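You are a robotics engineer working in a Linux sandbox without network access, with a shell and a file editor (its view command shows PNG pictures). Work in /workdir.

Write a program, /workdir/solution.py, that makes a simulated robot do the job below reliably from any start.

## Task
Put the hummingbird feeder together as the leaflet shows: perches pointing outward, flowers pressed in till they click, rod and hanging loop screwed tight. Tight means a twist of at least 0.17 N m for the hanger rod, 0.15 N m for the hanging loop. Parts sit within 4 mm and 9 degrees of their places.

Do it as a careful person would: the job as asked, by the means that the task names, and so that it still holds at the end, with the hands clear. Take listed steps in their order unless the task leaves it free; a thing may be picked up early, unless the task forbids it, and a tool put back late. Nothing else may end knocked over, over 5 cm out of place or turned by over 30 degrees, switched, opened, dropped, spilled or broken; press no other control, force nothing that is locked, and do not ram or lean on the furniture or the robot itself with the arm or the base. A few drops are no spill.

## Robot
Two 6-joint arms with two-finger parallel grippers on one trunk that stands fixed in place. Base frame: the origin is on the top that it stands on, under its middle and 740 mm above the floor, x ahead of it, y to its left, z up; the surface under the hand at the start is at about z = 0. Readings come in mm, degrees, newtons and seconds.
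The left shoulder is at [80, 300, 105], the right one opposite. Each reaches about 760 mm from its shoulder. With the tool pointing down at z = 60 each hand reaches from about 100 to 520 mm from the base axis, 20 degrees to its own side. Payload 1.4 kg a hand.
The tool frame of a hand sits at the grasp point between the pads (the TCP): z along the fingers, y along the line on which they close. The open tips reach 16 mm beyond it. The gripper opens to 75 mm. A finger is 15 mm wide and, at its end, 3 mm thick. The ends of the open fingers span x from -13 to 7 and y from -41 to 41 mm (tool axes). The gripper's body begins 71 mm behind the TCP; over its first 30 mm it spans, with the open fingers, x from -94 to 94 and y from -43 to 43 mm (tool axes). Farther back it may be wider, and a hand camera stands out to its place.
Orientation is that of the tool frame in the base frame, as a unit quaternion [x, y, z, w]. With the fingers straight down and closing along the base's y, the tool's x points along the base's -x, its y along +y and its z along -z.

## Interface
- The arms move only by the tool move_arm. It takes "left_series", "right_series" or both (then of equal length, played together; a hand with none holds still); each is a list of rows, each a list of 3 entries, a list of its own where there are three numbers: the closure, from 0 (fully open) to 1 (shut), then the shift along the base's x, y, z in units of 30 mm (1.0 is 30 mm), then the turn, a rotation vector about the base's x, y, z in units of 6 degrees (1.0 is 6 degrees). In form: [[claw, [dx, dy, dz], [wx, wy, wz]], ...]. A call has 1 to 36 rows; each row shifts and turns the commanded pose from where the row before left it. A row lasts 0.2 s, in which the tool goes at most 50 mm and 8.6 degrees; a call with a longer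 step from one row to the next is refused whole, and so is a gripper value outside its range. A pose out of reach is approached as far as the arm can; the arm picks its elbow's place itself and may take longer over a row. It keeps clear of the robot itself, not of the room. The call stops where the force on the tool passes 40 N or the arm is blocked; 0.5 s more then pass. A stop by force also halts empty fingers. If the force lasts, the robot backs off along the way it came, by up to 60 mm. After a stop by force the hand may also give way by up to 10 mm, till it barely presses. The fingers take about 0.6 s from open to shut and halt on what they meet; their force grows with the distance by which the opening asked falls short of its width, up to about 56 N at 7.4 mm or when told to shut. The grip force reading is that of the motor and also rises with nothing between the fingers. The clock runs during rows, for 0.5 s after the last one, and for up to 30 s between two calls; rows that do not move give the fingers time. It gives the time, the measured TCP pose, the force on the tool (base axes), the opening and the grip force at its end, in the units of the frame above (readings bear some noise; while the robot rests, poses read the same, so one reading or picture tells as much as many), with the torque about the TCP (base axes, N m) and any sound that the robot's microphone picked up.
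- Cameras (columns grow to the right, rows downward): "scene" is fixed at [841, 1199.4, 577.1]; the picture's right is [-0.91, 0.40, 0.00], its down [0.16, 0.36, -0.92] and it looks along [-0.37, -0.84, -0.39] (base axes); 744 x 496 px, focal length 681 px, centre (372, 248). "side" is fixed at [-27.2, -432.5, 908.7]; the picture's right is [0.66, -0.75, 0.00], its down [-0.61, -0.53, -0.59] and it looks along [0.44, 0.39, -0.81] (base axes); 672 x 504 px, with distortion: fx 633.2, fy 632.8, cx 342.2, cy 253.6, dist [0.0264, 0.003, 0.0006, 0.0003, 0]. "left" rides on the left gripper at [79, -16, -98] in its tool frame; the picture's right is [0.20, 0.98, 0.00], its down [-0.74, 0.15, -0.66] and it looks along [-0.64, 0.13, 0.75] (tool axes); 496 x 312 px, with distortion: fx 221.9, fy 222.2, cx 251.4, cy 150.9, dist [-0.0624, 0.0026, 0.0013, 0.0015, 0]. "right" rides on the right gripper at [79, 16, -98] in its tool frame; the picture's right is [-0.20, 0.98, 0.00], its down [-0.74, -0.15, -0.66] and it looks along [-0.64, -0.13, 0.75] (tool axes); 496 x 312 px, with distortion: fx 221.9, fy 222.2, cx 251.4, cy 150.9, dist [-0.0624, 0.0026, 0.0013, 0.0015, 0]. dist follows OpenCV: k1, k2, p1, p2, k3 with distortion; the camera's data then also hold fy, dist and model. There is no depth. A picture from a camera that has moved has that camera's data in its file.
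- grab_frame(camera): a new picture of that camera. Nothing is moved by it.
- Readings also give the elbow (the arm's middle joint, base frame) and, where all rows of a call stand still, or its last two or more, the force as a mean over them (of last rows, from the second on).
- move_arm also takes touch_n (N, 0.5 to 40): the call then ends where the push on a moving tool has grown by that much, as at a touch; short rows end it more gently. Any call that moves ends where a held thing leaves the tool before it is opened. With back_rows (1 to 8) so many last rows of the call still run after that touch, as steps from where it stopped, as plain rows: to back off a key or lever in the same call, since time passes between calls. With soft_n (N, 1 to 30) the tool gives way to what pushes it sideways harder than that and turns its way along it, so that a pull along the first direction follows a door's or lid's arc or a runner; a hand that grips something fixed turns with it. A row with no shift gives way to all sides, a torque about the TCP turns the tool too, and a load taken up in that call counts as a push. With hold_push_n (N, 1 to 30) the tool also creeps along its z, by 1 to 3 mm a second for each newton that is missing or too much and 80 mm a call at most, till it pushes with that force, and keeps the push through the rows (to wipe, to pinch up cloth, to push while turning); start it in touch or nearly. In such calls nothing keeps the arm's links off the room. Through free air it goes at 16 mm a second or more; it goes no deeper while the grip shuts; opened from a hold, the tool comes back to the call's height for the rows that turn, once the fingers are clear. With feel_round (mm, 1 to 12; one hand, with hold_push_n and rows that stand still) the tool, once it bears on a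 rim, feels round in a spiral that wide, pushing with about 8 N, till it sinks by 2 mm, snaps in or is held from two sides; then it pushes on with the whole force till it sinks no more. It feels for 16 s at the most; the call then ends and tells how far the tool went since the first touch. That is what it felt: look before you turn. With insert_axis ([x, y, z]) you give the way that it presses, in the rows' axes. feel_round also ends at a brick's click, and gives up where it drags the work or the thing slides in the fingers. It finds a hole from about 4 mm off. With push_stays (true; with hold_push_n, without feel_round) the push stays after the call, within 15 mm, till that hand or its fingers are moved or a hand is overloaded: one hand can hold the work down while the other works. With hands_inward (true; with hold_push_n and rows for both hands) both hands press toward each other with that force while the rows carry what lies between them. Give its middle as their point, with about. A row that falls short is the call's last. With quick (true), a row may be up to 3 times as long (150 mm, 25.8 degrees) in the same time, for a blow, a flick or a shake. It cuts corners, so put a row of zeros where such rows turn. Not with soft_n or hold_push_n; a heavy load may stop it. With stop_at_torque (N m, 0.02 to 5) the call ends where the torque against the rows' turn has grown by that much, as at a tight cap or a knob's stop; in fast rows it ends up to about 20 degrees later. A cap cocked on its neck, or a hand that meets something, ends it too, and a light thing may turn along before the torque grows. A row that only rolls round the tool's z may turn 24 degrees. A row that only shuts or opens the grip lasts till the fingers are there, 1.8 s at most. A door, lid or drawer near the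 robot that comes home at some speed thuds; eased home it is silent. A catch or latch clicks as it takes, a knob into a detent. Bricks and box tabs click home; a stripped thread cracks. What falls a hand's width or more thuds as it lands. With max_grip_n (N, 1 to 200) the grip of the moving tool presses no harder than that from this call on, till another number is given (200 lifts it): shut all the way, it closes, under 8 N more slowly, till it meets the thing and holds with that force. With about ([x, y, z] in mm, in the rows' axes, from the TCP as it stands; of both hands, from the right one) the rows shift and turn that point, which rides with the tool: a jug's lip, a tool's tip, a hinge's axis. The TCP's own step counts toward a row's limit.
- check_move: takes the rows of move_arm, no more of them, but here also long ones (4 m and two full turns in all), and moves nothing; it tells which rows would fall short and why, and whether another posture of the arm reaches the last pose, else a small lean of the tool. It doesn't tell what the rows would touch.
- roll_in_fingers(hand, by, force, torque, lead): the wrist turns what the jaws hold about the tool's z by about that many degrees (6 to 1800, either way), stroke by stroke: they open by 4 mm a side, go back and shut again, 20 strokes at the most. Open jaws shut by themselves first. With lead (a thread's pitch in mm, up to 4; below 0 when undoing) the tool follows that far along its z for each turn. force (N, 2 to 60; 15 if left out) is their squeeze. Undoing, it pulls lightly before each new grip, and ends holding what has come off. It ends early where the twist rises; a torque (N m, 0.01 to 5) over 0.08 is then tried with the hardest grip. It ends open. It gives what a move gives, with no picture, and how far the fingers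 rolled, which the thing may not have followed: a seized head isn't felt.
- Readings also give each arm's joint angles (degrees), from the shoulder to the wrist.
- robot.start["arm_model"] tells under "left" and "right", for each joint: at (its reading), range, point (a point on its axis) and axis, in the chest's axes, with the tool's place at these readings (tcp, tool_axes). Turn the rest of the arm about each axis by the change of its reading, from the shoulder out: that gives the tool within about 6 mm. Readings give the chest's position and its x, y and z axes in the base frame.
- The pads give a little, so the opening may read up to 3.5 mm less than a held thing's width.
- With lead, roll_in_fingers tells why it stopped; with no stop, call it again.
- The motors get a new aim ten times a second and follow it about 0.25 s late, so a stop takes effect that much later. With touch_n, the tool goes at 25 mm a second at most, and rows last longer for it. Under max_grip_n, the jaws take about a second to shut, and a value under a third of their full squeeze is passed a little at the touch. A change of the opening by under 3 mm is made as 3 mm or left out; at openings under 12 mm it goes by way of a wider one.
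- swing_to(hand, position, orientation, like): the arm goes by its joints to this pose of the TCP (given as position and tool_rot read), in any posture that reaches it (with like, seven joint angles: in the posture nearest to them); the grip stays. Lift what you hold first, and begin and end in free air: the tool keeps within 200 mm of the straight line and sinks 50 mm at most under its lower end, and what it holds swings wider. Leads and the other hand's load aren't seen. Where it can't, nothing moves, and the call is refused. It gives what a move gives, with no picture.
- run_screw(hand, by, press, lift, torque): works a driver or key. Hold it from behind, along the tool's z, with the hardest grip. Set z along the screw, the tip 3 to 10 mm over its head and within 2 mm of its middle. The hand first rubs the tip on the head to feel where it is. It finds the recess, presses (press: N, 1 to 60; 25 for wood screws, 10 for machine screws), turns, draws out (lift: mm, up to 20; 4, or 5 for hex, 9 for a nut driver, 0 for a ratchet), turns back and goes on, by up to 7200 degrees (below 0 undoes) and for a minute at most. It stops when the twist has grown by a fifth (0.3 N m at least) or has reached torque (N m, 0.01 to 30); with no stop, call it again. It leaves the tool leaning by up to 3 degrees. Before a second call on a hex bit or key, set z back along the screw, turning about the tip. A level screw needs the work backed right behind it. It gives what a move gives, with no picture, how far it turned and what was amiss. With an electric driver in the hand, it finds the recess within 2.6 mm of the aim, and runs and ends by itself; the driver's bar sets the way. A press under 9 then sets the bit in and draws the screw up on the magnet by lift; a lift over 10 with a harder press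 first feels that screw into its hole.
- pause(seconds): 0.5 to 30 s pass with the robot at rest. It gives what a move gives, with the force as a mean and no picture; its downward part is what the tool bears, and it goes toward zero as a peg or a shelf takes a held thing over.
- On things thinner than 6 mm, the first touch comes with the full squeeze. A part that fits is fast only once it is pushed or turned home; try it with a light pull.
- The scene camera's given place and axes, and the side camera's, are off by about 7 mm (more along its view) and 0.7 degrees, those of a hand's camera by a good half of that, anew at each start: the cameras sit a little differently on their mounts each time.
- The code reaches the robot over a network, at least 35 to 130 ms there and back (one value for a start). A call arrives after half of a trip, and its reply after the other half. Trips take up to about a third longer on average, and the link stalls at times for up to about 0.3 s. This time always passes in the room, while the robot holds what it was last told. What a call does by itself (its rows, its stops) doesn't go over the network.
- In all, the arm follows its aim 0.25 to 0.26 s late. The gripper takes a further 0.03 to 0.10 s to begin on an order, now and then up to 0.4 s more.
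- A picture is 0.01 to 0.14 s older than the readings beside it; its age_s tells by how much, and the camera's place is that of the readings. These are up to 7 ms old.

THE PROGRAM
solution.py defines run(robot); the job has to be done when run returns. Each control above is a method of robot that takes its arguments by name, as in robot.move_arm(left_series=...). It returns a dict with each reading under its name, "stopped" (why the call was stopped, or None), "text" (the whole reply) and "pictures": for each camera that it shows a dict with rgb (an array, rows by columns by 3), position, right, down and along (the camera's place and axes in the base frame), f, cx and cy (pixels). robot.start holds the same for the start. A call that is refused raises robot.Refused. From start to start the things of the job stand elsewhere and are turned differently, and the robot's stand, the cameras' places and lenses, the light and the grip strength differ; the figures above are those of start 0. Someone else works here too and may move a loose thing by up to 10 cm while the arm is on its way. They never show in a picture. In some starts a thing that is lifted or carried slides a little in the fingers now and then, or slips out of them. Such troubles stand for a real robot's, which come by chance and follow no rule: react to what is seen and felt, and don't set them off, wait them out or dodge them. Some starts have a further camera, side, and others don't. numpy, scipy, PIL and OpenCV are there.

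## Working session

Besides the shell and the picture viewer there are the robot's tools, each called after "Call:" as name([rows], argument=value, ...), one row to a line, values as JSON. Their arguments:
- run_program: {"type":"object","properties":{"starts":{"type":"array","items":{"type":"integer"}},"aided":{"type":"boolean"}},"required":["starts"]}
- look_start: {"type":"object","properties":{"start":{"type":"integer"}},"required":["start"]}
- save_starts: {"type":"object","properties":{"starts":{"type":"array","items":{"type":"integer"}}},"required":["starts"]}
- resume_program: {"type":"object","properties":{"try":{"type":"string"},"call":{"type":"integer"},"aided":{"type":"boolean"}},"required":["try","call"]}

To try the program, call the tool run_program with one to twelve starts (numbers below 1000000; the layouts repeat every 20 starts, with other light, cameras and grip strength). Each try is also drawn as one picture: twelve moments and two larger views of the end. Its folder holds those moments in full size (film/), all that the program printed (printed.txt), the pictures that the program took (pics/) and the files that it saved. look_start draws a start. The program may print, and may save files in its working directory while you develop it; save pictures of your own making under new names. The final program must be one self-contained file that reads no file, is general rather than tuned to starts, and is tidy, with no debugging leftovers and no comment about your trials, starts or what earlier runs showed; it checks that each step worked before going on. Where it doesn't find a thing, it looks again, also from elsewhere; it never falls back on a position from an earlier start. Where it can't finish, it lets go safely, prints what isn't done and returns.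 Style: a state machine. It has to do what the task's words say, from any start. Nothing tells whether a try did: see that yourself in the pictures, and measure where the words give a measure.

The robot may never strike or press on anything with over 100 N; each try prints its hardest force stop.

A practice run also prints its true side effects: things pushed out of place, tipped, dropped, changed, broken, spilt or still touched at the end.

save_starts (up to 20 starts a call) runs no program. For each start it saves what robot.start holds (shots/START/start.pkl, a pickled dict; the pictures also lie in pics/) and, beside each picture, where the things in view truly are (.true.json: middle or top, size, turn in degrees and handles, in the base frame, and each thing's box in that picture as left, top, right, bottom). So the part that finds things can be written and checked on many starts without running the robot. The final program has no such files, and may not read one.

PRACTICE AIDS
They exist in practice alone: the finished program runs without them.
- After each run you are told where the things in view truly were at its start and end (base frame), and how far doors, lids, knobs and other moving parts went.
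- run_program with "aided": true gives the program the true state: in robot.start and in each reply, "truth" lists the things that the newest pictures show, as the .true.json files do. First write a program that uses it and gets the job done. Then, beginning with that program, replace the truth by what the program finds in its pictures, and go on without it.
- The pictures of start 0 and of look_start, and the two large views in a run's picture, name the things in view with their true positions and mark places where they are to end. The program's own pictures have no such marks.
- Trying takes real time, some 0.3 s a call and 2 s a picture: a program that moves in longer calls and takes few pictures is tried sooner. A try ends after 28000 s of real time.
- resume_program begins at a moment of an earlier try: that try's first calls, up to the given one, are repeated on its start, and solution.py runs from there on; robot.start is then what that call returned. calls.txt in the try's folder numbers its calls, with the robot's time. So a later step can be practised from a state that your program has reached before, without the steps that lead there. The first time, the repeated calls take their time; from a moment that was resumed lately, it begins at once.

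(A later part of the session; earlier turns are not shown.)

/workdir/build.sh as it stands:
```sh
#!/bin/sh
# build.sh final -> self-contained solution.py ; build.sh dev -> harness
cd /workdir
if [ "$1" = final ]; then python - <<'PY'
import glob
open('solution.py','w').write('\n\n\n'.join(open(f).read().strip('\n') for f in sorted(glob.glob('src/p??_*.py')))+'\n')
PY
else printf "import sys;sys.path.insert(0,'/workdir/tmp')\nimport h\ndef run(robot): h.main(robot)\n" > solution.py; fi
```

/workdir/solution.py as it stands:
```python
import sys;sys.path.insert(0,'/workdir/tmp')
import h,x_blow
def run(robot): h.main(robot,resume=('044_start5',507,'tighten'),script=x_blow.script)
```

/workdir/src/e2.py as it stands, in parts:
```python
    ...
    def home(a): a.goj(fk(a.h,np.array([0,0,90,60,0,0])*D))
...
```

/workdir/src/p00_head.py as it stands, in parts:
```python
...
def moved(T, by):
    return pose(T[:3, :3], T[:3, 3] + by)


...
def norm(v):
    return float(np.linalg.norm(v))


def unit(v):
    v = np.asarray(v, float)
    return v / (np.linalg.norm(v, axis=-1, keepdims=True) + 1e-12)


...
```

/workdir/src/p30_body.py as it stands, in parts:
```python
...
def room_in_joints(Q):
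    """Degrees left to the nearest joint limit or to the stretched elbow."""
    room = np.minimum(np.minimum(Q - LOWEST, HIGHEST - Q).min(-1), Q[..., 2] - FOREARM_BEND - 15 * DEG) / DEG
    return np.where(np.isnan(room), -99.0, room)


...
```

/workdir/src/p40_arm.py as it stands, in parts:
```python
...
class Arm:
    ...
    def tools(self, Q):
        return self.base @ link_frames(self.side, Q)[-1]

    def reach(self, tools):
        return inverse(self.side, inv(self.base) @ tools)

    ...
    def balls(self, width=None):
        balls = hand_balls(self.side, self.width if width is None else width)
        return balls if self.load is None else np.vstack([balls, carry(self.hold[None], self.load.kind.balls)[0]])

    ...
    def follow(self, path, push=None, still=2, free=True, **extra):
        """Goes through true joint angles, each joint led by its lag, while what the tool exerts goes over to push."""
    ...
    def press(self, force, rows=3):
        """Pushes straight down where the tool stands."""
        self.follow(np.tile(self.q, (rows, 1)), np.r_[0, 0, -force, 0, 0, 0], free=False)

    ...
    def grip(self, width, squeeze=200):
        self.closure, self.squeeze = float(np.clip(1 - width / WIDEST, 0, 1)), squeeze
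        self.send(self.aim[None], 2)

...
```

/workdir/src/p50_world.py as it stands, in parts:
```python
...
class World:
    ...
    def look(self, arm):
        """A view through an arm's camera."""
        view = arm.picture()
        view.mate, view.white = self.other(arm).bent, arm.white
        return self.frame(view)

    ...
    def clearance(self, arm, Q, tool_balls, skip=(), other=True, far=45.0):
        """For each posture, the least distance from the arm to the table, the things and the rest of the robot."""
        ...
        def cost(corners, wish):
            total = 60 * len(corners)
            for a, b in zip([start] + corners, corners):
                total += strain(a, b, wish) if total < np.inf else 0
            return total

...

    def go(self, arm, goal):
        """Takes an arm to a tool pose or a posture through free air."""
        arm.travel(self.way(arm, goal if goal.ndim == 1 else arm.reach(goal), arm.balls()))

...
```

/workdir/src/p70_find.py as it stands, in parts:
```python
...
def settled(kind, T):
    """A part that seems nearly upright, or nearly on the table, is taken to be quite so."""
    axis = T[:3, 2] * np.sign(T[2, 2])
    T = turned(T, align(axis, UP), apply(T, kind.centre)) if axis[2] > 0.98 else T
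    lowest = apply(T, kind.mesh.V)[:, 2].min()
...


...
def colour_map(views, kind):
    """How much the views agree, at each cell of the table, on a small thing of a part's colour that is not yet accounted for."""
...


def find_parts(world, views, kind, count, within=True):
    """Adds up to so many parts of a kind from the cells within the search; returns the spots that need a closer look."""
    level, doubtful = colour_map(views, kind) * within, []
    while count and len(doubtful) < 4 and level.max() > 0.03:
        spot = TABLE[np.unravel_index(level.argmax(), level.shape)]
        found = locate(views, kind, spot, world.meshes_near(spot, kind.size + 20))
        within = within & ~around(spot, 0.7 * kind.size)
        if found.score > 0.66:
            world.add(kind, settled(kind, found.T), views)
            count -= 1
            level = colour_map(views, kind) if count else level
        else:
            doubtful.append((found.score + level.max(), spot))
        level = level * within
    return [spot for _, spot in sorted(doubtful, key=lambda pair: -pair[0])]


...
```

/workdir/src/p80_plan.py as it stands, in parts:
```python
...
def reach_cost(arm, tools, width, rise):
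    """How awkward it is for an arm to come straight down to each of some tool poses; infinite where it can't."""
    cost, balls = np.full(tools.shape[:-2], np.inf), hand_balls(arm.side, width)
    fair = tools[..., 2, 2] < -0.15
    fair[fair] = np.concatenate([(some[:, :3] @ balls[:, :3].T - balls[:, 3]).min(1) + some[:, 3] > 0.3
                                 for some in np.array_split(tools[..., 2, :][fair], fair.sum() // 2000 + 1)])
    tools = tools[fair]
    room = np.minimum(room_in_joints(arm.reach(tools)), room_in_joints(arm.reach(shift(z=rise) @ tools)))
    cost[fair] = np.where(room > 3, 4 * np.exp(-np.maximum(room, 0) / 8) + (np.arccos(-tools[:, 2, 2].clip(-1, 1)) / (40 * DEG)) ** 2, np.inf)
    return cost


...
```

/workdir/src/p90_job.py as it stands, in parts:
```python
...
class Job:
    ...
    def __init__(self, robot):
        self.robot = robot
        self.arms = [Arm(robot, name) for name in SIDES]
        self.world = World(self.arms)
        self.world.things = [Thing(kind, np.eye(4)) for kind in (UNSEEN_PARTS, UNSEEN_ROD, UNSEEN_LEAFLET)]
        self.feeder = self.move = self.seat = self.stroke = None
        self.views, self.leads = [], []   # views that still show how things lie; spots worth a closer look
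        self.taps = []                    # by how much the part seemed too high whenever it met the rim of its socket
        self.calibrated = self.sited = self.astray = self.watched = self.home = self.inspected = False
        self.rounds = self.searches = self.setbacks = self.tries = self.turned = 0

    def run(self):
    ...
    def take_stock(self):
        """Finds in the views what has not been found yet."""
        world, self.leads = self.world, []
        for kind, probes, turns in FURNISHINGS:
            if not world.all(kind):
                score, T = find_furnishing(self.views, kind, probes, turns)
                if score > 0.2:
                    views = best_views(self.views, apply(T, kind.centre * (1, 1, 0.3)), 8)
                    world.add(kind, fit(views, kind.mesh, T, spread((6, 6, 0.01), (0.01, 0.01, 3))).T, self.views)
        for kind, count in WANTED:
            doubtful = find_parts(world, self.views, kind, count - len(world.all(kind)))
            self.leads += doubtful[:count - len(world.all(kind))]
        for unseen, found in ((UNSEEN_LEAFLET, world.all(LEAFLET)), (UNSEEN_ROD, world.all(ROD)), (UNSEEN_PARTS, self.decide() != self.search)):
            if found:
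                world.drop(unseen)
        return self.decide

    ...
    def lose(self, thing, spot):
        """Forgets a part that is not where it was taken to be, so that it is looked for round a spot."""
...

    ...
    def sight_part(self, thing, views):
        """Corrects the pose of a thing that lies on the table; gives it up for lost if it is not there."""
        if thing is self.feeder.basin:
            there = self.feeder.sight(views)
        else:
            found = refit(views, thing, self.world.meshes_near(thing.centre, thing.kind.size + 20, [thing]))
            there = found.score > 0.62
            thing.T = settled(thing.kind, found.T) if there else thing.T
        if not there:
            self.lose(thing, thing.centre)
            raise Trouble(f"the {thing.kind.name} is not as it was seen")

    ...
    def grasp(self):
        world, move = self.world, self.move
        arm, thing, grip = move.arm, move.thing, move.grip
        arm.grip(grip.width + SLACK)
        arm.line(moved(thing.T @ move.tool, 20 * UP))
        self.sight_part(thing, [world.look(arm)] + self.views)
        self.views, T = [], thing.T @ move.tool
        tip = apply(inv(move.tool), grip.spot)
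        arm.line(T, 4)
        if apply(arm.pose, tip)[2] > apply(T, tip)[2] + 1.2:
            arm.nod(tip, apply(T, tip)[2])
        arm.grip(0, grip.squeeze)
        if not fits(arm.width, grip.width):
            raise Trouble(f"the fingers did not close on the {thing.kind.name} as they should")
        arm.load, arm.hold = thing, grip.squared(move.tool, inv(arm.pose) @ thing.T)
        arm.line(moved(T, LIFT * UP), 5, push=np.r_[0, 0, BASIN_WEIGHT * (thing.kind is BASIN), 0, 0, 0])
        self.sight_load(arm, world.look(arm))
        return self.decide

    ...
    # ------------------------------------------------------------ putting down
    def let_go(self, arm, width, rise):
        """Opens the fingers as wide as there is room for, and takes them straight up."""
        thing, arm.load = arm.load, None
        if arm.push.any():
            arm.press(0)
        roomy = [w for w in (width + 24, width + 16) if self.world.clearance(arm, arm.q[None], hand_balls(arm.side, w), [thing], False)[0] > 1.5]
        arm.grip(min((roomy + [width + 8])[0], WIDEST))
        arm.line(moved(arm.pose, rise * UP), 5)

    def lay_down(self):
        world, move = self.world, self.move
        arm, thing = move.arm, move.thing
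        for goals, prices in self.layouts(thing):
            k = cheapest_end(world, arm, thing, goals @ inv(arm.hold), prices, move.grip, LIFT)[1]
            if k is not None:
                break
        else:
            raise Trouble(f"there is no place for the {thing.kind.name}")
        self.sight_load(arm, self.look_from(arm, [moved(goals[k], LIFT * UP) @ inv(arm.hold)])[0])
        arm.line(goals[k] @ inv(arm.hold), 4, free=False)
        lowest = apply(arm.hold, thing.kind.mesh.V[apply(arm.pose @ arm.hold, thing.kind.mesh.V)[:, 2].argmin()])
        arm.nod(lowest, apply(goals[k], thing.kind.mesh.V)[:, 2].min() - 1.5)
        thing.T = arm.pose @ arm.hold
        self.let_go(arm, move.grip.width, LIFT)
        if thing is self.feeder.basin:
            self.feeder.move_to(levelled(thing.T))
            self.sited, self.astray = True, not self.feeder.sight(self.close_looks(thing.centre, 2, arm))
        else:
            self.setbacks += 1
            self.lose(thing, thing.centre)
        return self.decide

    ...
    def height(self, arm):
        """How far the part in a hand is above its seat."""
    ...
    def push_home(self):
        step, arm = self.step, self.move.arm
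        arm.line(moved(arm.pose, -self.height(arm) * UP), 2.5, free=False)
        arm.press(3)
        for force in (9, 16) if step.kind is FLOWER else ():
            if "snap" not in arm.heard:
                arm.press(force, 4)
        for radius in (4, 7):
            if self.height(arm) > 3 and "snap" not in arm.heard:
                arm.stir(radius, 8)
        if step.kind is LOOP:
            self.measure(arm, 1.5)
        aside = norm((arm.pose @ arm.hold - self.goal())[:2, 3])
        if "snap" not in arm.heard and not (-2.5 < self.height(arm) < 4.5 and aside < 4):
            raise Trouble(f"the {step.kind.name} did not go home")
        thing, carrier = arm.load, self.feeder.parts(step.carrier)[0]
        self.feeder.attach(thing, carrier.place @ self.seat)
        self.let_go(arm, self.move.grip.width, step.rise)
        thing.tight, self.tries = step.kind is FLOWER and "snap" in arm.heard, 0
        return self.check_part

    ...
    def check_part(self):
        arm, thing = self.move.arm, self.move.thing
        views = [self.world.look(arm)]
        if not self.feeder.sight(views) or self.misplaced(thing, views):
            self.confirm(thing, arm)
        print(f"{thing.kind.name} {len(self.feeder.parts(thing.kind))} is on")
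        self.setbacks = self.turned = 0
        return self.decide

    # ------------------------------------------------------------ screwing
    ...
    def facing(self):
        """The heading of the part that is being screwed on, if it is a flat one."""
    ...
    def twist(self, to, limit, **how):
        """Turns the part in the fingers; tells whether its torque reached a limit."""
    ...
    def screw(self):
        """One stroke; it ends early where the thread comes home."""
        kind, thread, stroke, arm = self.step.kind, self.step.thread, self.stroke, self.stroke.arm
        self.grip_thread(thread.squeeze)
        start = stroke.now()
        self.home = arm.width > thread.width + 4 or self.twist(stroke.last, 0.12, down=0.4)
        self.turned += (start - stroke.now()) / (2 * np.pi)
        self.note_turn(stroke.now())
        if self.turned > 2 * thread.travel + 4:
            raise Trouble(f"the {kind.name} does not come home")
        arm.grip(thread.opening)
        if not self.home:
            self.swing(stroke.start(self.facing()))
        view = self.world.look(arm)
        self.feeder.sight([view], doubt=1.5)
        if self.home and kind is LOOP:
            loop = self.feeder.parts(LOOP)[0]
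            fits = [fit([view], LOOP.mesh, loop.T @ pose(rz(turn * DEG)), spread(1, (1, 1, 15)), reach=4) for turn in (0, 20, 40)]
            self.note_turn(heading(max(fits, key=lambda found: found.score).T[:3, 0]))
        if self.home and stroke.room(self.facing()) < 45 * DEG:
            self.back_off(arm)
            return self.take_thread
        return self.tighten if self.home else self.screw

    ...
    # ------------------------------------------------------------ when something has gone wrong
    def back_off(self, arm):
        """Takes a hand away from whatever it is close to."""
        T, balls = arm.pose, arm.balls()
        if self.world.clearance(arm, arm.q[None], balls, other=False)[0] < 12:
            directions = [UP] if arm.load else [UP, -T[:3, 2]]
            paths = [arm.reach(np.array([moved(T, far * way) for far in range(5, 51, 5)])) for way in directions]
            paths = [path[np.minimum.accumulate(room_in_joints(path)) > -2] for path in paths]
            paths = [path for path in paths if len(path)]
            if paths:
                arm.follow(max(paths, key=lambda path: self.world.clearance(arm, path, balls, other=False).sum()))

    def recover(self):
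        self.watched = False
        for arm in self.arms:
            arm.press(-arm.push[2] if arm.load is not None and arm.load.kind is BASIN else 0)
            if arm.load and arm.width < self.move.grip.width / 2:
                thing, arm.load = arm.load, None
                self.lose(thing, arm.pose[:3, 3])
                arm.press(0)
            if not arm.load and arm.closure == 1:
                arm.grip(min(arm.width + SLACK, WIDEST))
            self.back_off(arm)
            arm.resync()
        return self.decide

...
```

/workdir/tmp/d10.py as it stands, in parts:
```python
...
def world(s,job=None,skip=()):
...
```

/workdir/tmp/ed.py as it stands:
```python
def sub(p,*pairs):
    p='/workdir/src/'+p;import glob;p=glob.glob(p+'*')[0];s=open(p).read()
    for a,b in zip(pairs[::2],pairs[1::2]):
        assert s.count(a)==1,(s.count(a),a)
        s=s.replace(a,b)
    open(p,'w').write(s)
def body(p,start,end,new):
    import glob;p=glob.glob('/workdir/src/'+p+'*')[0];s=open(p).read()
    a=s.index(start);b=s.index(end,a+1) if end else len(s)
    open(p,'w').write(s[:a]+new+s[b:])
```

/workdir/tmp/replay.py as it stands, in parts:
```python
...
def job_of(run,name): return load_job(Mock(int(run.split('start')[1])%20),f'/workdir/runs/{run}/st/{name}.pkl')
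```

```bash
cd /workdir && python - <<'PY'
import sys;sys.path.insert(0,'tmp')
from ed import *
sub('p90',
'''        self.calibrated = self.sited = self.astray = self.watched = self.home = self.inspected = False
        self.rounds = self.searches = self.setbacks = self.tries = self.turned = 0
''','''        self.missed = None                # where a part was last given up for lost
        self.calibrated = self.sited = self.astray = self.watched = self.home = self.inspected = False
        self.rounds = self.searches = self.setbacks = self.tries = self.turned = self.stalls = 0
''',
'''            doubtful = find_parts(world, self.views, kind, count - len(world.all(kind)))
''','''            doubtful = find_parts(world, self.views, kind, count - len(world.all(kind)), np.interp(self.searches, (1, 5), (0.66, 0.5)))
''',
'''            there = found.score > 0.62
            thing.T = settled(thing.kind, found.T) if there else thing.T
        if not there:
            self.lose(thing, thing.centre)
''','''            found_again = self.missed is not None and norm(self.missed - thing.centre) < 6
            there = found.score > (0.3 if found_again else 0.62)
            thing.T = settled(thing.kind, found.T) if there and found.score > 0.5 else thing.T
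        if not there:
            self.missed = thing.centre
            self.lose(thing, thing.centre)
''',
'''        self.views, T = [], thing.T @ move.tool
''','''        self.views, self.missed, T = [], None, thing.T @ move.tool
''',
'''            if self.height(arm) > 3 and "snap" not in arm.heard:''','''            if self.height(arm) > min(0.4 * step.touch, 5.5) and "snap" not in arm.heard:''',
'''not (-2.5 < self.height(arm) < 4.5 and aside < 4):''','''not (-2.5 < self.height(arm) < min(0.55 * step.touch, 6.5) and aside < 4):''',
'''        self.setbacks = self.turned = 0
        return self.decide
''','''        self.setbacks = self.turned = self.stalls = 0
        return self.decide
''',
'''        """One stroke; it ends early where the thread comes home."""''','''        """One stroke. A stall shows that the thread is home if it comes when it is due, or again and again."""''',
'''        self.home = arm.width > thread.width + 4 or self.twist(stroke.last, 0.12, down=0.4)
        self.turned += (start - stroke.now()) / (2 * np.pi)
''','''        stalled = arm.width > thread.width + 4 or self.twist(stroke.last, 0.12, down=0.4)
        self.turned, self.stalls = self.turned + (start - stroke.now()) / (2 * np.pi), (self.stalls + 1) * stalled
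        self.home = stalled and (self.turned > thread.turns or self.stalls > 2)
''',
'''        if self.home and stroke.room(self.facing()) < 45 * DEG:
            self.back_off(arm)
            return self.take_thread
''','''            if stroke.room(self.facing()) < 45 * DEG:
                self.back_off(arm)
                return self.take_thread
''')
body('p90','    def let_go(self','    def lay_down','''    def let_go(self, arm, width, rise):
        """Opens the fingers as wide as there is room for, and takes them away without brushing anything."""
        arm.load = None
        if arm.push.any():
            arm.press(0)
        openings = np.minimum(width + np.array([24, 16, 8]), WIDEST)
        costs, paths = zip(*(self.world.way_out(arm, opening, rise) for opening in openings))
        k = int(np.argmin(np.array(costs) + (0, 0.05, 0.1)))
        arm.grip(openings[k])
        arm.follow(paths[k])

''')
body('p90','    def back_off(self','    def recover','''    def back_off(self, arm):
        """Takes a hand away from whatever it is close to."""
        if self.world.clearance(arm, arm.q[None], arm.balls(), other=False)[0] < 12:
            arm.follow(self.world.way_out(arm, arm.width, 50)[1])

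''')
sub('p50','''    def go(self, arm, goal):''','''    def way_out(self, arm, width, far):
        """The cost and the postures of the clearest straight way out of a tight spot: up or, for an empty hand, back."""
        T, ways = arm.pose, []
        for back in (0,) if arm.load else (0, 0.5, 1):
            direction = unit((1 - back) * UP - back * T[:3, 2])
            path = arm.reach(np.array([moved(T, step * direction) for step in np.linspace(0, far, 11)]))
            path = np.vstack([arm.q, path[1:][np.minimum.accumulate(room_in_joints(path[1:])) > -2]])
            room = self.clearance(arm, path, arm.balls(width), other=False, far=12)
            ways.append((np.exp(-room / 1.5).sum() + 0.3 * back + 0.5 * (11 - len(path)), path))
        return min(ways, key=lambda way: way[0])

    def go(self, arm, goal):''')
sub('p70','''def find_parts(world, views, kind, count, within=True):
    """Adds up to so many parts of a kind from the cells within the search; returns the spots that need a closer look."""
    level, doubtful = colour_map(views, kind) * within, []
''','''def find_parts(world, views, kind, count, least):
    """Adds up to so many parts of a kind that fit with the least score; returns the spots that need a closer look."""
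    level, within, doubtful = colour_map(views, kind), True, []
''','if found.score > 0.66:','if found.score > least:')
sub('p80','''    cost[fair] = np.where(room > 3, 4 * np.exp(-np.maximum(room, 0) / 8) + (np.arccos(-tools[:, 2, 2].clip(-1, 1)) / (40 * DEG)) ** 2, np.inf)
''','''    lean, sight = np.arccos(-tools[:, 2, 2].clip(-1, 1)), tools[:, 2, :3] @ unit(arm.mount[:3, 3])
    awkward = 4 * np.exp(-np.maximum(room, 0) / 8) + (lean / (40 * DEG)) ** 2 + (np.maximum(0.55 - sight, 0) / 0.25) ** 2
    cost[fair] = np.where(room > 3, awkward, np.inf)
''','''    """How awkward it is for an arm to come straight down to each of some tool poses; infinite where it can't."""''',
'''    """How awkward it is for an arm to come straight down to each of some tool poses, and to see there; infinite where it can't."""''')
PY
grep -n "find_parts" src/*.py tmp/*.py | head; cat > tmp/s2.py <<'PY'
from replay import *
import re
# way_out on the recorded let_go situations
for run in ('044_start0','044_start1','044_start4'):
    F=sorted(glob.glob(f'/workdir/runs/{run}/st/*_check_part.pkl'),key=lambda x:int(os.path.basename(x).split('_')[0]))
    for f in F:
        job=job_of(run,os.path.basename(f)[:-4]);m=job.move;arm=m.arm;th=m.thing
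        T=th.T@inv(arm.hold);q=arm.reach(T)
        for _ in range(3): arm.read=arm.read+q-arm.q
        step=[s for s in STEPS if s.kind is th.kind][0]
        out=[]
        for w in (24,16,8):
            c,p=job.world.way_out(arm,min(m.grip.width+w,75),step.rise);d=unit((arm.tools(p[-1])[0]-T)[:3,3])
            out.append('%d: %.2f up %.2f min %.1f n%d'%(w,c,d[2],job.world.clearance(arm,p,arm.balls(min(m.grip.width+w,75)),other=False).min(),len(p)))
        print(run[-1],th.kind.name,'tilt %.0f'%(np.arccos(-T[2,2])/DEG),' | '.join(out))
PY
cd tmp && python s2.py
```

```text
src/p70_find.py:225:def find_parts(world, views, kind, count, least):
src/p90_job.py:139:            doubtful = find_parts(world, self.views, kind, count - len(world.all(kind)), np.interp(self.searches, (1, 5), (0.66, 0.5)))
tmp/d8.py:22:        LOG.clear();R=find_parts(W,job.views,k,n);tries+=len(LOG)-n
0 perch tilt 23 24: 0.01 up 1.00 min 9.6 n11 | 16: 0.06 up 1.00 min 5.6 n11 | 8: 0.72 up 1.00 min 1.6 n11
0 perch tilt 13 24: 0.23 up 1.00 min 2.5 n11 | 16: 0.35 up 1.00 min 1.8 n11 | 8: 0.66 up 1.00 min 1.4 n11
0 perch tilt 7 24: 0.08 up 1.00 min 4.1 n11 | 16: 0.13 up 1.00 min 3.4 n11 | 8: 0.50 up 1.00 min 2.3 n11
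0 perch tilt 0 24: 0.01 up 1.00 min 7.4 n11 | 16: 0.05 up 1.00 min 5.8 n11 | 8: 0.52 up 1.00 min 2.2 n11
0 cover tilt 7 24: 0.47 up 1.00 min 1.2 n11 | 16: 0.47 up 1.00 min 1.2 n11 | 8: 0.65 up 1.00 min 1.2 n11
0 flower tilt 5 24: 0.63 up 1.00 min 0.9 n11 | 16: 0.63 up 1.00 min 1.0 n11 | 8: 0.91 up 1.00 min 1.0 n11
0 flower tilt 7 24: 0.33 up 1.00 min 1.9 n11 | 16: 0.33 up 1.00 min 2.0 n11 | 8: 0.60 up 1.00 min 2.0 n11
0 flower tilt 15 24: 0.27 up 1.00 min 2.2 n11 | 16: 0.27 up 1.00 min 2.3 n11 | 8: 0.55 up 1.00 min 2.3 n11
0 flower tilt 28 24: 2.10 up 1.00 min -0.7 n11 | 16: 3.34 up 1.00 min -1.6 n11 | 8: 3.52 up 1.00 min -1.5 n11
0 rod tilt 23 24: 0.02 up 1.00 min 6.8 n11 | 16: 0.17 up 1.00 min 3.5 n11 | 8: 1.04 up 1.00 min 2.1 n11
0 moat tilt 29 24: 0.00 up 1.00 min 11.8 n11 | 16: 0.03 up 1.00 min 7.8 n11 | 8: 0.35 up 1.00 min 3.8 n11
0 loop tilt 77 24: 0.31 up 0.78 min 3.2 n11 | 16: 0.38 up 0.78 min 3.3 n11 | 8: 0.74 up 0.23 min 3.3 n11
1 perch tilt 24 24: 0.01 up 1.00 min 9.5 n11 | 16: 0.06 up 1.00 min 5.6 n11 | 8: 0.67 up 1.00 min 1.6 n11
1 perch tilt 27 24: 0.02 up 1.00 min 7.2 n11 | 16: 0.05 up 1.00 min 5.7 n11 | 8: 0.59 up 1.00 min 1.9 n11
1 perch tilt 23 24: 0.01 up 1.00 min 9.1 n11 | 16: 0.07 up 1.00 min 5.5 n11 | 8: 0.86 up 1.00 min 1.5 n11
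1 perch tilt 19 24: 0.01 up 1.00 min 8.4 n11 | 16: 0.03 up 1.00 min 7.1 n11 | 8: 0.31 up 1.00 min 3.9 n11
1 cover tilt 8 24: 0.32 up 1.00 min 1.8 n11 | 16: 0.32 up 1.00 min 1.8 n11 | 8: 0.46 up 1.00 min 1.8 n11
1 flower tilt 19 24: 1.57 up 1.00 min -0.4 n11 | 16: 1.53 up 1.00 min -0.4 n11 | 8: 1.72 up 1.00 min -0.3 n11
1 flower tilt 22 24: 0.24 up 1.00 min 2.4 n11 | 16: 0.25 up 1.00 min 2.4 n11 | 8: 0.53 up 1.00 min 2.4 n11
1 flower tilt 23 24: 0.27 up 1.00 min 2.3 n11 | 16: 0.42 up 1.00 min 1.6 n11 | 8: 0.61 up 1.00 min 1.6 n11
1 flower tilt 28 24: 0.24 up 1.00 min 2.4 n11 | 16: 0.24 up 1.00 min 2.4 n11 | 8: 0.45 up 1.00 min 2.4 n11
1 rod tilt 22 24: 0.02 up 1.00 min 6.6 n11 | 16: 0.21 up 1.00 min 3.1 n11 | 8: 1.13 up 1.00 min 1.3 n11
1 moat tilt 23 24: 0.00 up 1.00 min 11.7 n11 | 16: 0.03 up 1.00 min 7.8 n11 | 8: 0.39 up 1.00 min 3.8 n11
1 loop tilt 81 24: 0.34 up 0.76 min 3.6 n11 | 16: 0.69 up 0.16 min 3.6 n11 | 8: 1.78 up 0.16 min 0.7 n11
4 perch tilt 0 24: 0.03 up 1.00 min 5.7 n11 | 16: 0.08 up 1.00 min 4.8 n11 | 8: 0.86 up 1.00 min 1.5 n11
4 perch tilt 3 24: 0.01 up 1.00 min 8.2 n11 | 16: 0.03 up 1.00 min 7.2 n11 | 8: 0.29 up 1.00 min 4.0 n11
4 perch tilt 31 24: 0.01 up 1.00 min 7.8 n11 | 16: 0.07 up 1.00 min 5.6 n11 | 8: 0.87 up 1.00 min 1.6 n11
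4 perch tilt 21 24: 0.45 up 1.00 min 1.5 n11 | 16: 0.56 up 1.00 min 1.3 n11 | 8: 1.07 up 1.00 min 0.5 n11
4 cover tilt 7 24: 0.46 up 1.00 min 1.2 n11 | 16: 0.46 up 1.00 min 1.2 n11 | 8: 0.61 up 1.00 min 1.3 n11
4 flower tilt 15 24: 0.07 up 1.00 min 4.6 n11 | 16: 0.07 up 1.00 min 4.6 n11 | 8: 0.34 up 1.00 min 3.2 n11
4 flower tilt 22 24: 0.74 up 1.00 min 1.9 n11 | 16: 0.14 up 1.00 min 3.4 n11 | 8: 0.41 up 1.00 min 3.2 n11
4 flower tilt 18 24: 1.32 up 1.00 min -0.1 n11 | 16: 1.68 up 1.00 min -0.5 n11 | 8: 1.75 up 1.00 min -0.4 n11
4 flower tilt 5 24: 2.61 up 1.00 min 0.1 n11 | 16: 0.97 up 1.00 min 0.4 n11 | 8: 1.15 up 1.00 min 0.4 n11
4 rod tilt 27 24: 0.01 up 1.00 min 7.2 n11 | 16: 0.13 up 1.00 min 4.1 n11 | 8: 0.90 up 1.00 min 2.6 n11
4 moat tilt 24 24: 0.00 up 1.00 min 11.6 n11 | 16: 0.03 up 1.00 min 7.6 n11 | 8: 0.41 up 1.00 min 3.6 n11
4 loop tilt 58 24: 0.85 up 1.00 min 0.9 n11 | 16: 1.84 up 0.53 min 0.1 n11 | 8: 2.88 up 0.53 min -0.8 n11
```

```bash
cd /workdir && ./build.sh dev && cat solution.py
```

```text
import sys;sys.path.insert(0,'/workdir/tmp')
import h
def run(robot): h.main(robot)
```

Call:
run_program(starts=[2,8,12,13,14,17], aided=true)

```text
start 2: the program ran to its end; ended at 1526 s after 712 calls; force stops 0; side effects: none; picture: runs/048_start2/film.png
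truly, at the start (base frame, mm): feeder basin middle [208.0, -33.0, 34.0], turned 5.0 degrees; feeder cover middle [218.0, -325.0, 10.0], turned 163.0 degrees; bird perch middle [119.0, 124.0, 6.0], turned -77.0 degrees; bird perch middle [386.0, 364.0, 15.0], turned -78.0 degrees; bird perch middle [213.0, 309.0, 6.0], turned 79.0 degrees; bird perch middle [241.0, 408.0, 6.0], turned -162.0 degrees; ant moat middle [457.0, -468.0, 10.0], turned -112.0 degrees; feeding flower middle [459.0, 81.0, 11.0], turned -107.0 degrees; feeding flower middle [428.0, 306.0, 11.0], turned -18.0 degrees; feeding flower middle [424.0, -9.0, 11.0], turned -142.0 degrees; feeding flower middle [437.0, -87.0, 11.0], turned -159.0 degrees; hanger rod middle [420.0, -260.0, 66.0], turned -90.0 degrees; hanging loop middle [354.0, -272.0, 8.0], turned -83.0 degrees; leaflet middle [626.0, -65.0, 133.0], turned -88.0 degrees
truly, at the end (base frame, mm): feeder basin middle [260.0, -18.0, 34.0], turned 34.0 degrees; feeder cover middle [259.0, -18.0, 44.0], turned -147.0 degrees; bird perch middle [316.0, -101.0, 24.0], turned -56.0 degrees; bird perch middle [176.0, -74.0, 24.0], turned -146.0 degrees; bird perch middle [203.0, 65.0, 24.0], turned 124.0 degrees; bird perch middle [343.0, 37.0, 24.0], turned 34.0 degrees; ant moat middle [259.0, -19.0, 139.0], turned -55.0 degrees; feeding flower middle [301.0, 9.0, 40.0], turned -114.0 degrees; feeding flower middle [232.0, 23.0, 40.0], turned -27.0 degrees; feeding flower middle [287.0, -60.0, 40.0], turned -140.0 degrees; feeding flower middle [217.0, -46.0, 40.0], turned -156.0 degrees; hanger rod middle [260.0, -18.0, 107.0], turned -83.0 degrees; hanging loop middle [259.0, -18.0, 174.0], turned 174.0 degrees
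perch 1 is on
perch 2 is on
perch 3 is on
perch 4 is on
cover 1 is on
flower 1 is on
flower 2 is on
flower 3 is on
flower 4 is on
rod 1 is on
rod is tight, at about 0.50 N m
moat 1 is on
loop 1 is on
loop is tight, at about 0.30 N m
the feeder is together

start 8: the program ran to its end; ended at 1961 s after 872 calls; force stops 0; side effects: none; picture: runs/048_start8/film.png
truly, at the start (base frame, mm): feeder basin middle [312.0, 68.0, 34.0], turned -101.0 degrees; feeder cover middle [224.0, -230.0, 10.0], turned 126.0 degrees; bird perch middle [454.0, 269.0, 12.0], turned 91.0 degrees; bird perch middle [291.0, 238.0, 6.0], turned -132.0 degrees; bird perch middle [503.0, 353.0, 6.0], turned 143.0 degrees; bird perch middle [530.0, 527.0, 6.0], turned 15.0 degrees; ant moat middle [427.0, -197.0, 17.0], turned -11.0 degrees; feeding flower middle [357.0, 573.0, 11.0], turned 13.0 degrees; feeding flower middle [474.0, 413.0, 11.0], turned -131.0 degrees; feeding flower middle [499.0, 123.0, 11.0], turned -33.0 degrees; feeding flower middle [247.0, 432.0, 11.0], turned 10.0 degrees; hanger rod middle [470.0, -110.0, 66.0], turned -90.0 degrees; hanging loop middle [464.0, -294.0, 8.0], turned 105.0 degrees
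truly, at the end (base frame, mm): feeder basin middle [271.0, 10.0, 34.0], turned -147.0 degrees; feeder cover middle [270.0, 10.0, 44.0], turned -147.0 degrees; bird perch middle [216.0, 94.0, 24.0], turned 123.0 degrees; bird perch middle [186.0, -44.0, 24.0], turned -147.0 degrees; bird perch middle [355.0, 65.0, 24.0], turned 33.0 degrees; bird perch middle [325.0, -74.0, 24.0], turned -57.0 degrees; ant moat middle [270.0, 10.0, 139.0], turned -65.0 degrees; feeding flower middle [313.0, 37.0, 40.0], turned -27.0 degrees; feeding flower middle [228.0, -17.0, 40.0], turned -155.0 degrees; feeding flower middle [298.0, -32.0, 40.0], turned -41.0 degrees; feeding flower middle [243.0, 52.0, 40.0], turned 1.0 degrees; hanger rod middle [271.0, 10.0, 107.0], turned -97.0 degrees; hanging loop middle [271.0, 11.0, 174.0], turned 57.0 degrees
perch 1 is on
perch 2 is on
perch 3 is on
perch 4 is on
cover 1 is on
flower 1 is on
flower 2 is on
flower 3 is on
flower 4 is on
grasp: the fingers did not close on the rod as they should
grasp: the fingers did not close on the rod as they should
rod 1 is on
rod is tight, at about 0.50 N m
moat 1 is on
loop 1 is on
loop is tight, at about 0.36 N m
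the feeder is together

start 12: the program ran to its end; ended at 1700 s after 787 calls; force stops 0; side effects: none; picture: runs/048_start12/film.png
truly, at the start (base frame, mm): feeder basin middle [349.0, 189.0, 34.0], turned 115.0 degrees; feeder cover middle [164.0, -61.0, 10.0], turned -148.0 degrees; bird perch middle [247.0, 454.0, 12.0], turned -40.0 degrees; bird perch middle [283.0, 629.0, 6.0], turned 46.0 degrees; bird perch middle [287.0, 359.0, 15.0], turned 0.0 degrees; bird perch middle [156.0, 195.0, 6.0], turned 165.0 degrees; ant moat middle [500.0, -134.0, 10.0], turned 101.0 degrees; feeding flower middle [206.0, 360.0, 11.0], turned -70.0 degrees; feeding flower middle [467.0, 387.0, 11.0], turned 121.0 degrees; feeding flower middle [455.0, 546.0, 11.0], turned 113.0 degrees; feeding flower middle [408.0, 390.0, 11.0], turned -66.0 degrees; hanger rod middle [420.0, -60.0, 66.0], turned -90.0 degrees; hanging loop middle [407.0, -150.0, 19.0], turned -34.0 degrees; leaflet middle [620.0, 158.0, 133.0], turned -87.0 degrees
truly, at the end (base frame, mm): feeder basin middle [303.0, 47.0, 34.0], turned 84.0 degrees; feeder cover middle [304.0, 47.0, 44.0], turned -96.0 degrees; bird perch middle [315.0, 147.0, 24.0], turned 84.0 degrees; bird perch middle [292.0, -53.0, 24.0], turned -96.0 degrees; bird perch middle [403.0, 36.0, 24.0], turned -6.0 degrees; bird perch middle [204.0, 58.0, 24.0], turned 174.0 degrees; ant moat middle [303.0, 46.0, 139.0], turned 121.0 degrees; feeding flower middle [309.0, 98.0, 40.0], turned -78.0 degrees; feeding flower middle [254.0, 53.0, 40.0], turned 109.0 degrees; feeding flower middle [353.0, 42.0, 40.0], turned 74.0 degrees; feeding flower middle [298.0, -2.0, 40.0], turned -150.0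 degrees; hanger rod middle [303.0, 47.0, 107.0], turned -101.0 degrees; hanging loop middle [303.0, 47.0, 174.0], turned -177.0 degrees
perch 1 is on
perch 2 is on
perch 3 is on
perch 4 is on
cover 1 is on
flower 1 is on
flower 2 is on
flower 3 is on
line_up: the flower is not seen well in the fingers
flower 4 is on
rod 1 is on
rod is tight, at about 0.50 N m
moat 1 is on
loop 1 is on
loop is tight, at about 0.36 N m
the feeder is together

start 13: the program ran to its end; ended at 1605 s after 731 calls; force stops 0; side effects: none; picture: runs/048_start13/film.png
truly, at the start (base frame, mm): feeder basin middle [355.0, -206.0, 34.0], turned -101.0 degrees; feeder cover middle [197.0, -427.0, 10.0], turned 100.0 degrees; bird perch middle [532.0, 156.0, 6.0], turned 4.0 degrees; bird perch middle [527.0, 30.0, 6.0], turned -54.0 degrees; bird perch middle [271.0, 34.0, 6.0], turned -21.0 degrees; bird perch middle [262.0, 134.0, 6.0], turned -54.0 degrees; ant moat middle [450.0, -551.0, 22.0], turned 25.0 degrees; feeding flower middle [347.0, -44.0, 11.0], turned 148.0 degrees; feeding flower middle [429.0, -58.0, 11.0], turned 8.0 degrees; feeding flower middle [388.0, 265.0, 11.0], turned -63.0 degrees; feeding flower middle [396.0, 232.0, 10.0], turned 6.0 degrees; hanger rod middle [470.0, -410.0, 66.0], turned -90.0 degrees; hanging loop middle [550.0, -475.0, 8.0], turned -171.0 degrees
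truly, at the end (base frame, mm): feeder basin middle [191.0, -62.0, 34.0], turned -86.0 degrees; feeder cover middle [190.0, -62.0, 44.0], turned 94.0 degrees; bird perch middle [91.0, -68.0, 24.0], turned -176.0 degrees; bird perch middle [184.0, 38.0, 24.0], turned 94.0 degrees; bird perch middle [291.0, -56.0, 24.0], turned 4.0 degrees; bird perch middle [197.0, -162.0, 24.0], turned -86.0 degrees; ant moat middle [190.0, -62.0, 139.0], turned 85.0 degrees; feeding flower middle [140.0, -66.0, 40.0], turned 147.0 degrees; feeding flower middle [240.0, -59.0, 40.0], turned 4.0 degrees; feeding flower middle [187.0, -12.0, 40.0], turned -67.0 degrees; feeding flower middle [194.0, -112.0, 40.0], turned 5.0 degrees; hanger rod middle [191.0, -62.0, 107.0], turned -59.0 degrees; hanging loop middle [191.0, -62.0, 174.0], turned -2.0 degrees
perch 1 is on
perch 2 is on
perch 3 is on
perch 4 is on
cover 1 is on
flower 1 is on
flower 2 is on
flower 3 is on
enter: the flower is not seen well in the fingers
flower 4 is on
rod 1 is on
rod is tight, at about 0.35 N m
moat 1 is on
lay_down: the right arm was stopped: stopped in row 27 (right hand): the held thing left the tool; the commanded pose is now the measured one
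loop 1 is on
loop is tight, at about 0.32 N m
the feeder is together

start 14: the program ran to its end; ended at 1803 s after 880 calls; force stops 0; side effects: none; picture: runs/048_start14/film.png
truly, at the start (base frame, mm): feeder basin middle [413.0, 6.0, 34.0], turned 6.0 degrees; feeder cover middle [260.0, -279.0, 10.0], turned -33.0 degrees; bird perch middle [556.0, 315.0, 6.0], turned -152.0 degrees; bird perch middle [581.0, 441.0, 6.0], turned -107.0 degrees; bird perch middle [281.0, 146.0, 6.0], turned -85.0 degrees; bird perch middle [266.0, -53.0, 6.0], turned 75.0 degrees; ant moat middle [506.0, -355.0, 10.0], turned -163.0 degrees; feeding flower middle [498.0, 278.0, 11.0], turned 167.0 degrees; feeding flower middle [293.0, 242.0, 11.0], turned 116.0 degrees; feeding flower middle [432.0, 465.0, 11.0], turned -155.0 degrees; feeding flower middle [339.0, 187.0, 11.0], turned 17.0 degrees; hanger rod middle [470.0, -160.0, 66.0], turned -90.0 degrees; hanging loop middle [430.0, -293.0, 7.0], turned -9.0 degrees; leaflet middle [639.0, -13.0, 133.0], turned -92.0 degrees
truly, at the end (base frame, mm): feeder basin middle [198.0, 48.0, 34.0], turned 7.0 degrees; feeder cover middle [197.0, 48.0, 44.0], turned 7.0 degrees; bird perch middle [185.0, 148.0, 24.0], turned 97.0 degrees; bird perch middle [297.0, 60.0, 24.0], turned 7.0 degrees; bird perch middle [210.0, -52.0, 24.0], turned -83.0 degrees; bird perch middle [98.0, 36.0, 24.0], turned -173.0 degrees; ant moat middle [197.0, 49.0, 139.0], turned -116.0 degrees; feeding flower middle [203.0, -2.0, 40.0], turned 167.0 degrees; feeding flower middle [247.0, 54.0, 40.0], turned 105.0 degrees; feeding flower middle [148.0, 41.0, 40.0], turned 116.0 degrees; feeding flower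 middle [191.0, 97.0, 40.0], turned 8.0 degrees; hanger rod middle [198.0, 48.0, 107.0], turned -78.0 degrees; hanging loop middle [198.0, 48.0, 174.0], turned -52.0 degrees
perch 1 is on
perch 2 is on
perch 3 is on
grasp: the fingers did not close on the perch as they should
approach: the perch is not as it was seen
perch 4 is on
grasp: the right arm was stopped: stopped in row 9 (right hand): the held thing left the tool; the commanded pose is now the measured one
cover 1 is on
flower 1 is on
line_up: the left arm was stopped: stopped in row 5 (left hand): the held thing left the tool; the commanded pose is now the measured one
flower 2 is on
flower 3 is on
push_home: the flower did not go home
push_home: the flower did not go home
push_home: the flower did not go home
flower 4 is on
rod 1 is on
rod is tight, at about 0.36 N m
moat 1 is on
loop 1 is on
loop is tight, at about 0.36 N m
the feeder is together

start 17: the program ran to its end; ended at 1601 s after 711 calls; force stops 0; side effects: none; picture: runs/048_start17/film.png
truly, at the start (base frame, mm): feeder basin middle [228.0, 67.0, 34.0], turned -31.0 degrees; feeder cover middle [226.0, -208.0, 10.0], turned -29.0 degrees; bird perch middle [416.0, 149.0, 6.0], turned -20.0 degrees; bird perch middle [286.0, 257.0, 19.0], turned 16.0 degrees; bird perch middle [431.0, 286.0, 6.0], turned -13.0 degrees; bird perch middle [407.0, 486.0, 6.0], turned -21.0 degrees; ant moat middle [307.0, -384.0, 10.0], turned 141.0 degrees; feeding flower middle [487.0, 289.0, 11.0], turned -54.0 degrees; feeding flower middle [267.0, 372.0, 10.0], turned 63.0 degrees; feeding flower middle [416.0, 9.0, 11.0], turned 167.0 degrees; feeding flower middle [218.0, 346.0, 11.0], turned 162.0 degrees; hanger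 rod middle [420.0, -210.0, 66.0], turned -90.0 degrees; hanging loop middle [467.0, -399.0, 8.0], turned -20.0 degrees; leaflet middle [604.0, -73.0, 133.0], turned -96.0 degrees
truly, at the end (base frame, mm): feeder basin middle [250.0, 22.0, 34.0], turned -61.0 degrees; feeder cover middle [250.0, 22.0, 44.0], turned -64.0 degrees; bird perch middle [202.0, 110.0, 24.0], turned 119.0 degrees; bird perch middle [338.0, 71.0, 24.0], turned 29.0 degrees; bird perch middle [163.0, -26.0, 24.0], turned -151.0 degrees; bird perch middle [299.0, -65.0, 24.0], turned -61.0 degrees; ant moat middle [251.0, 22.0, 139.0], turned 143.0 degrees; feeding flower middle [295.0, 45.0, 40.0], turned -61.0 degrees; feeding flower middle [272.0, -22.0, 40.0], turned 98.0 degrees; feeding flower middle [205.0, 0.0, 40.0], turned 169.0 degrees; feeding flower middle [228.0, 67.0, 40.0], turned 139.0 degrees; hanger rod middle [250.0, 22.0, 107.0], turned -82.0 degrees; hanging loop middle [251.0, 23.0, 174.0], turned 59.0 degrees
perch 1 is on
perch 2 is on
perch 3 is on
perch 4 is on
cover 1 is on
flower 1 is on
flower 2 is on
flower 3 is on
flower 4 is on
rod 1 is on
rod is tight, at about 0.27 N m
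moat 1 is on
loop 1 is on
loop is tight, at about 0.36 N m
the feeder is together
```

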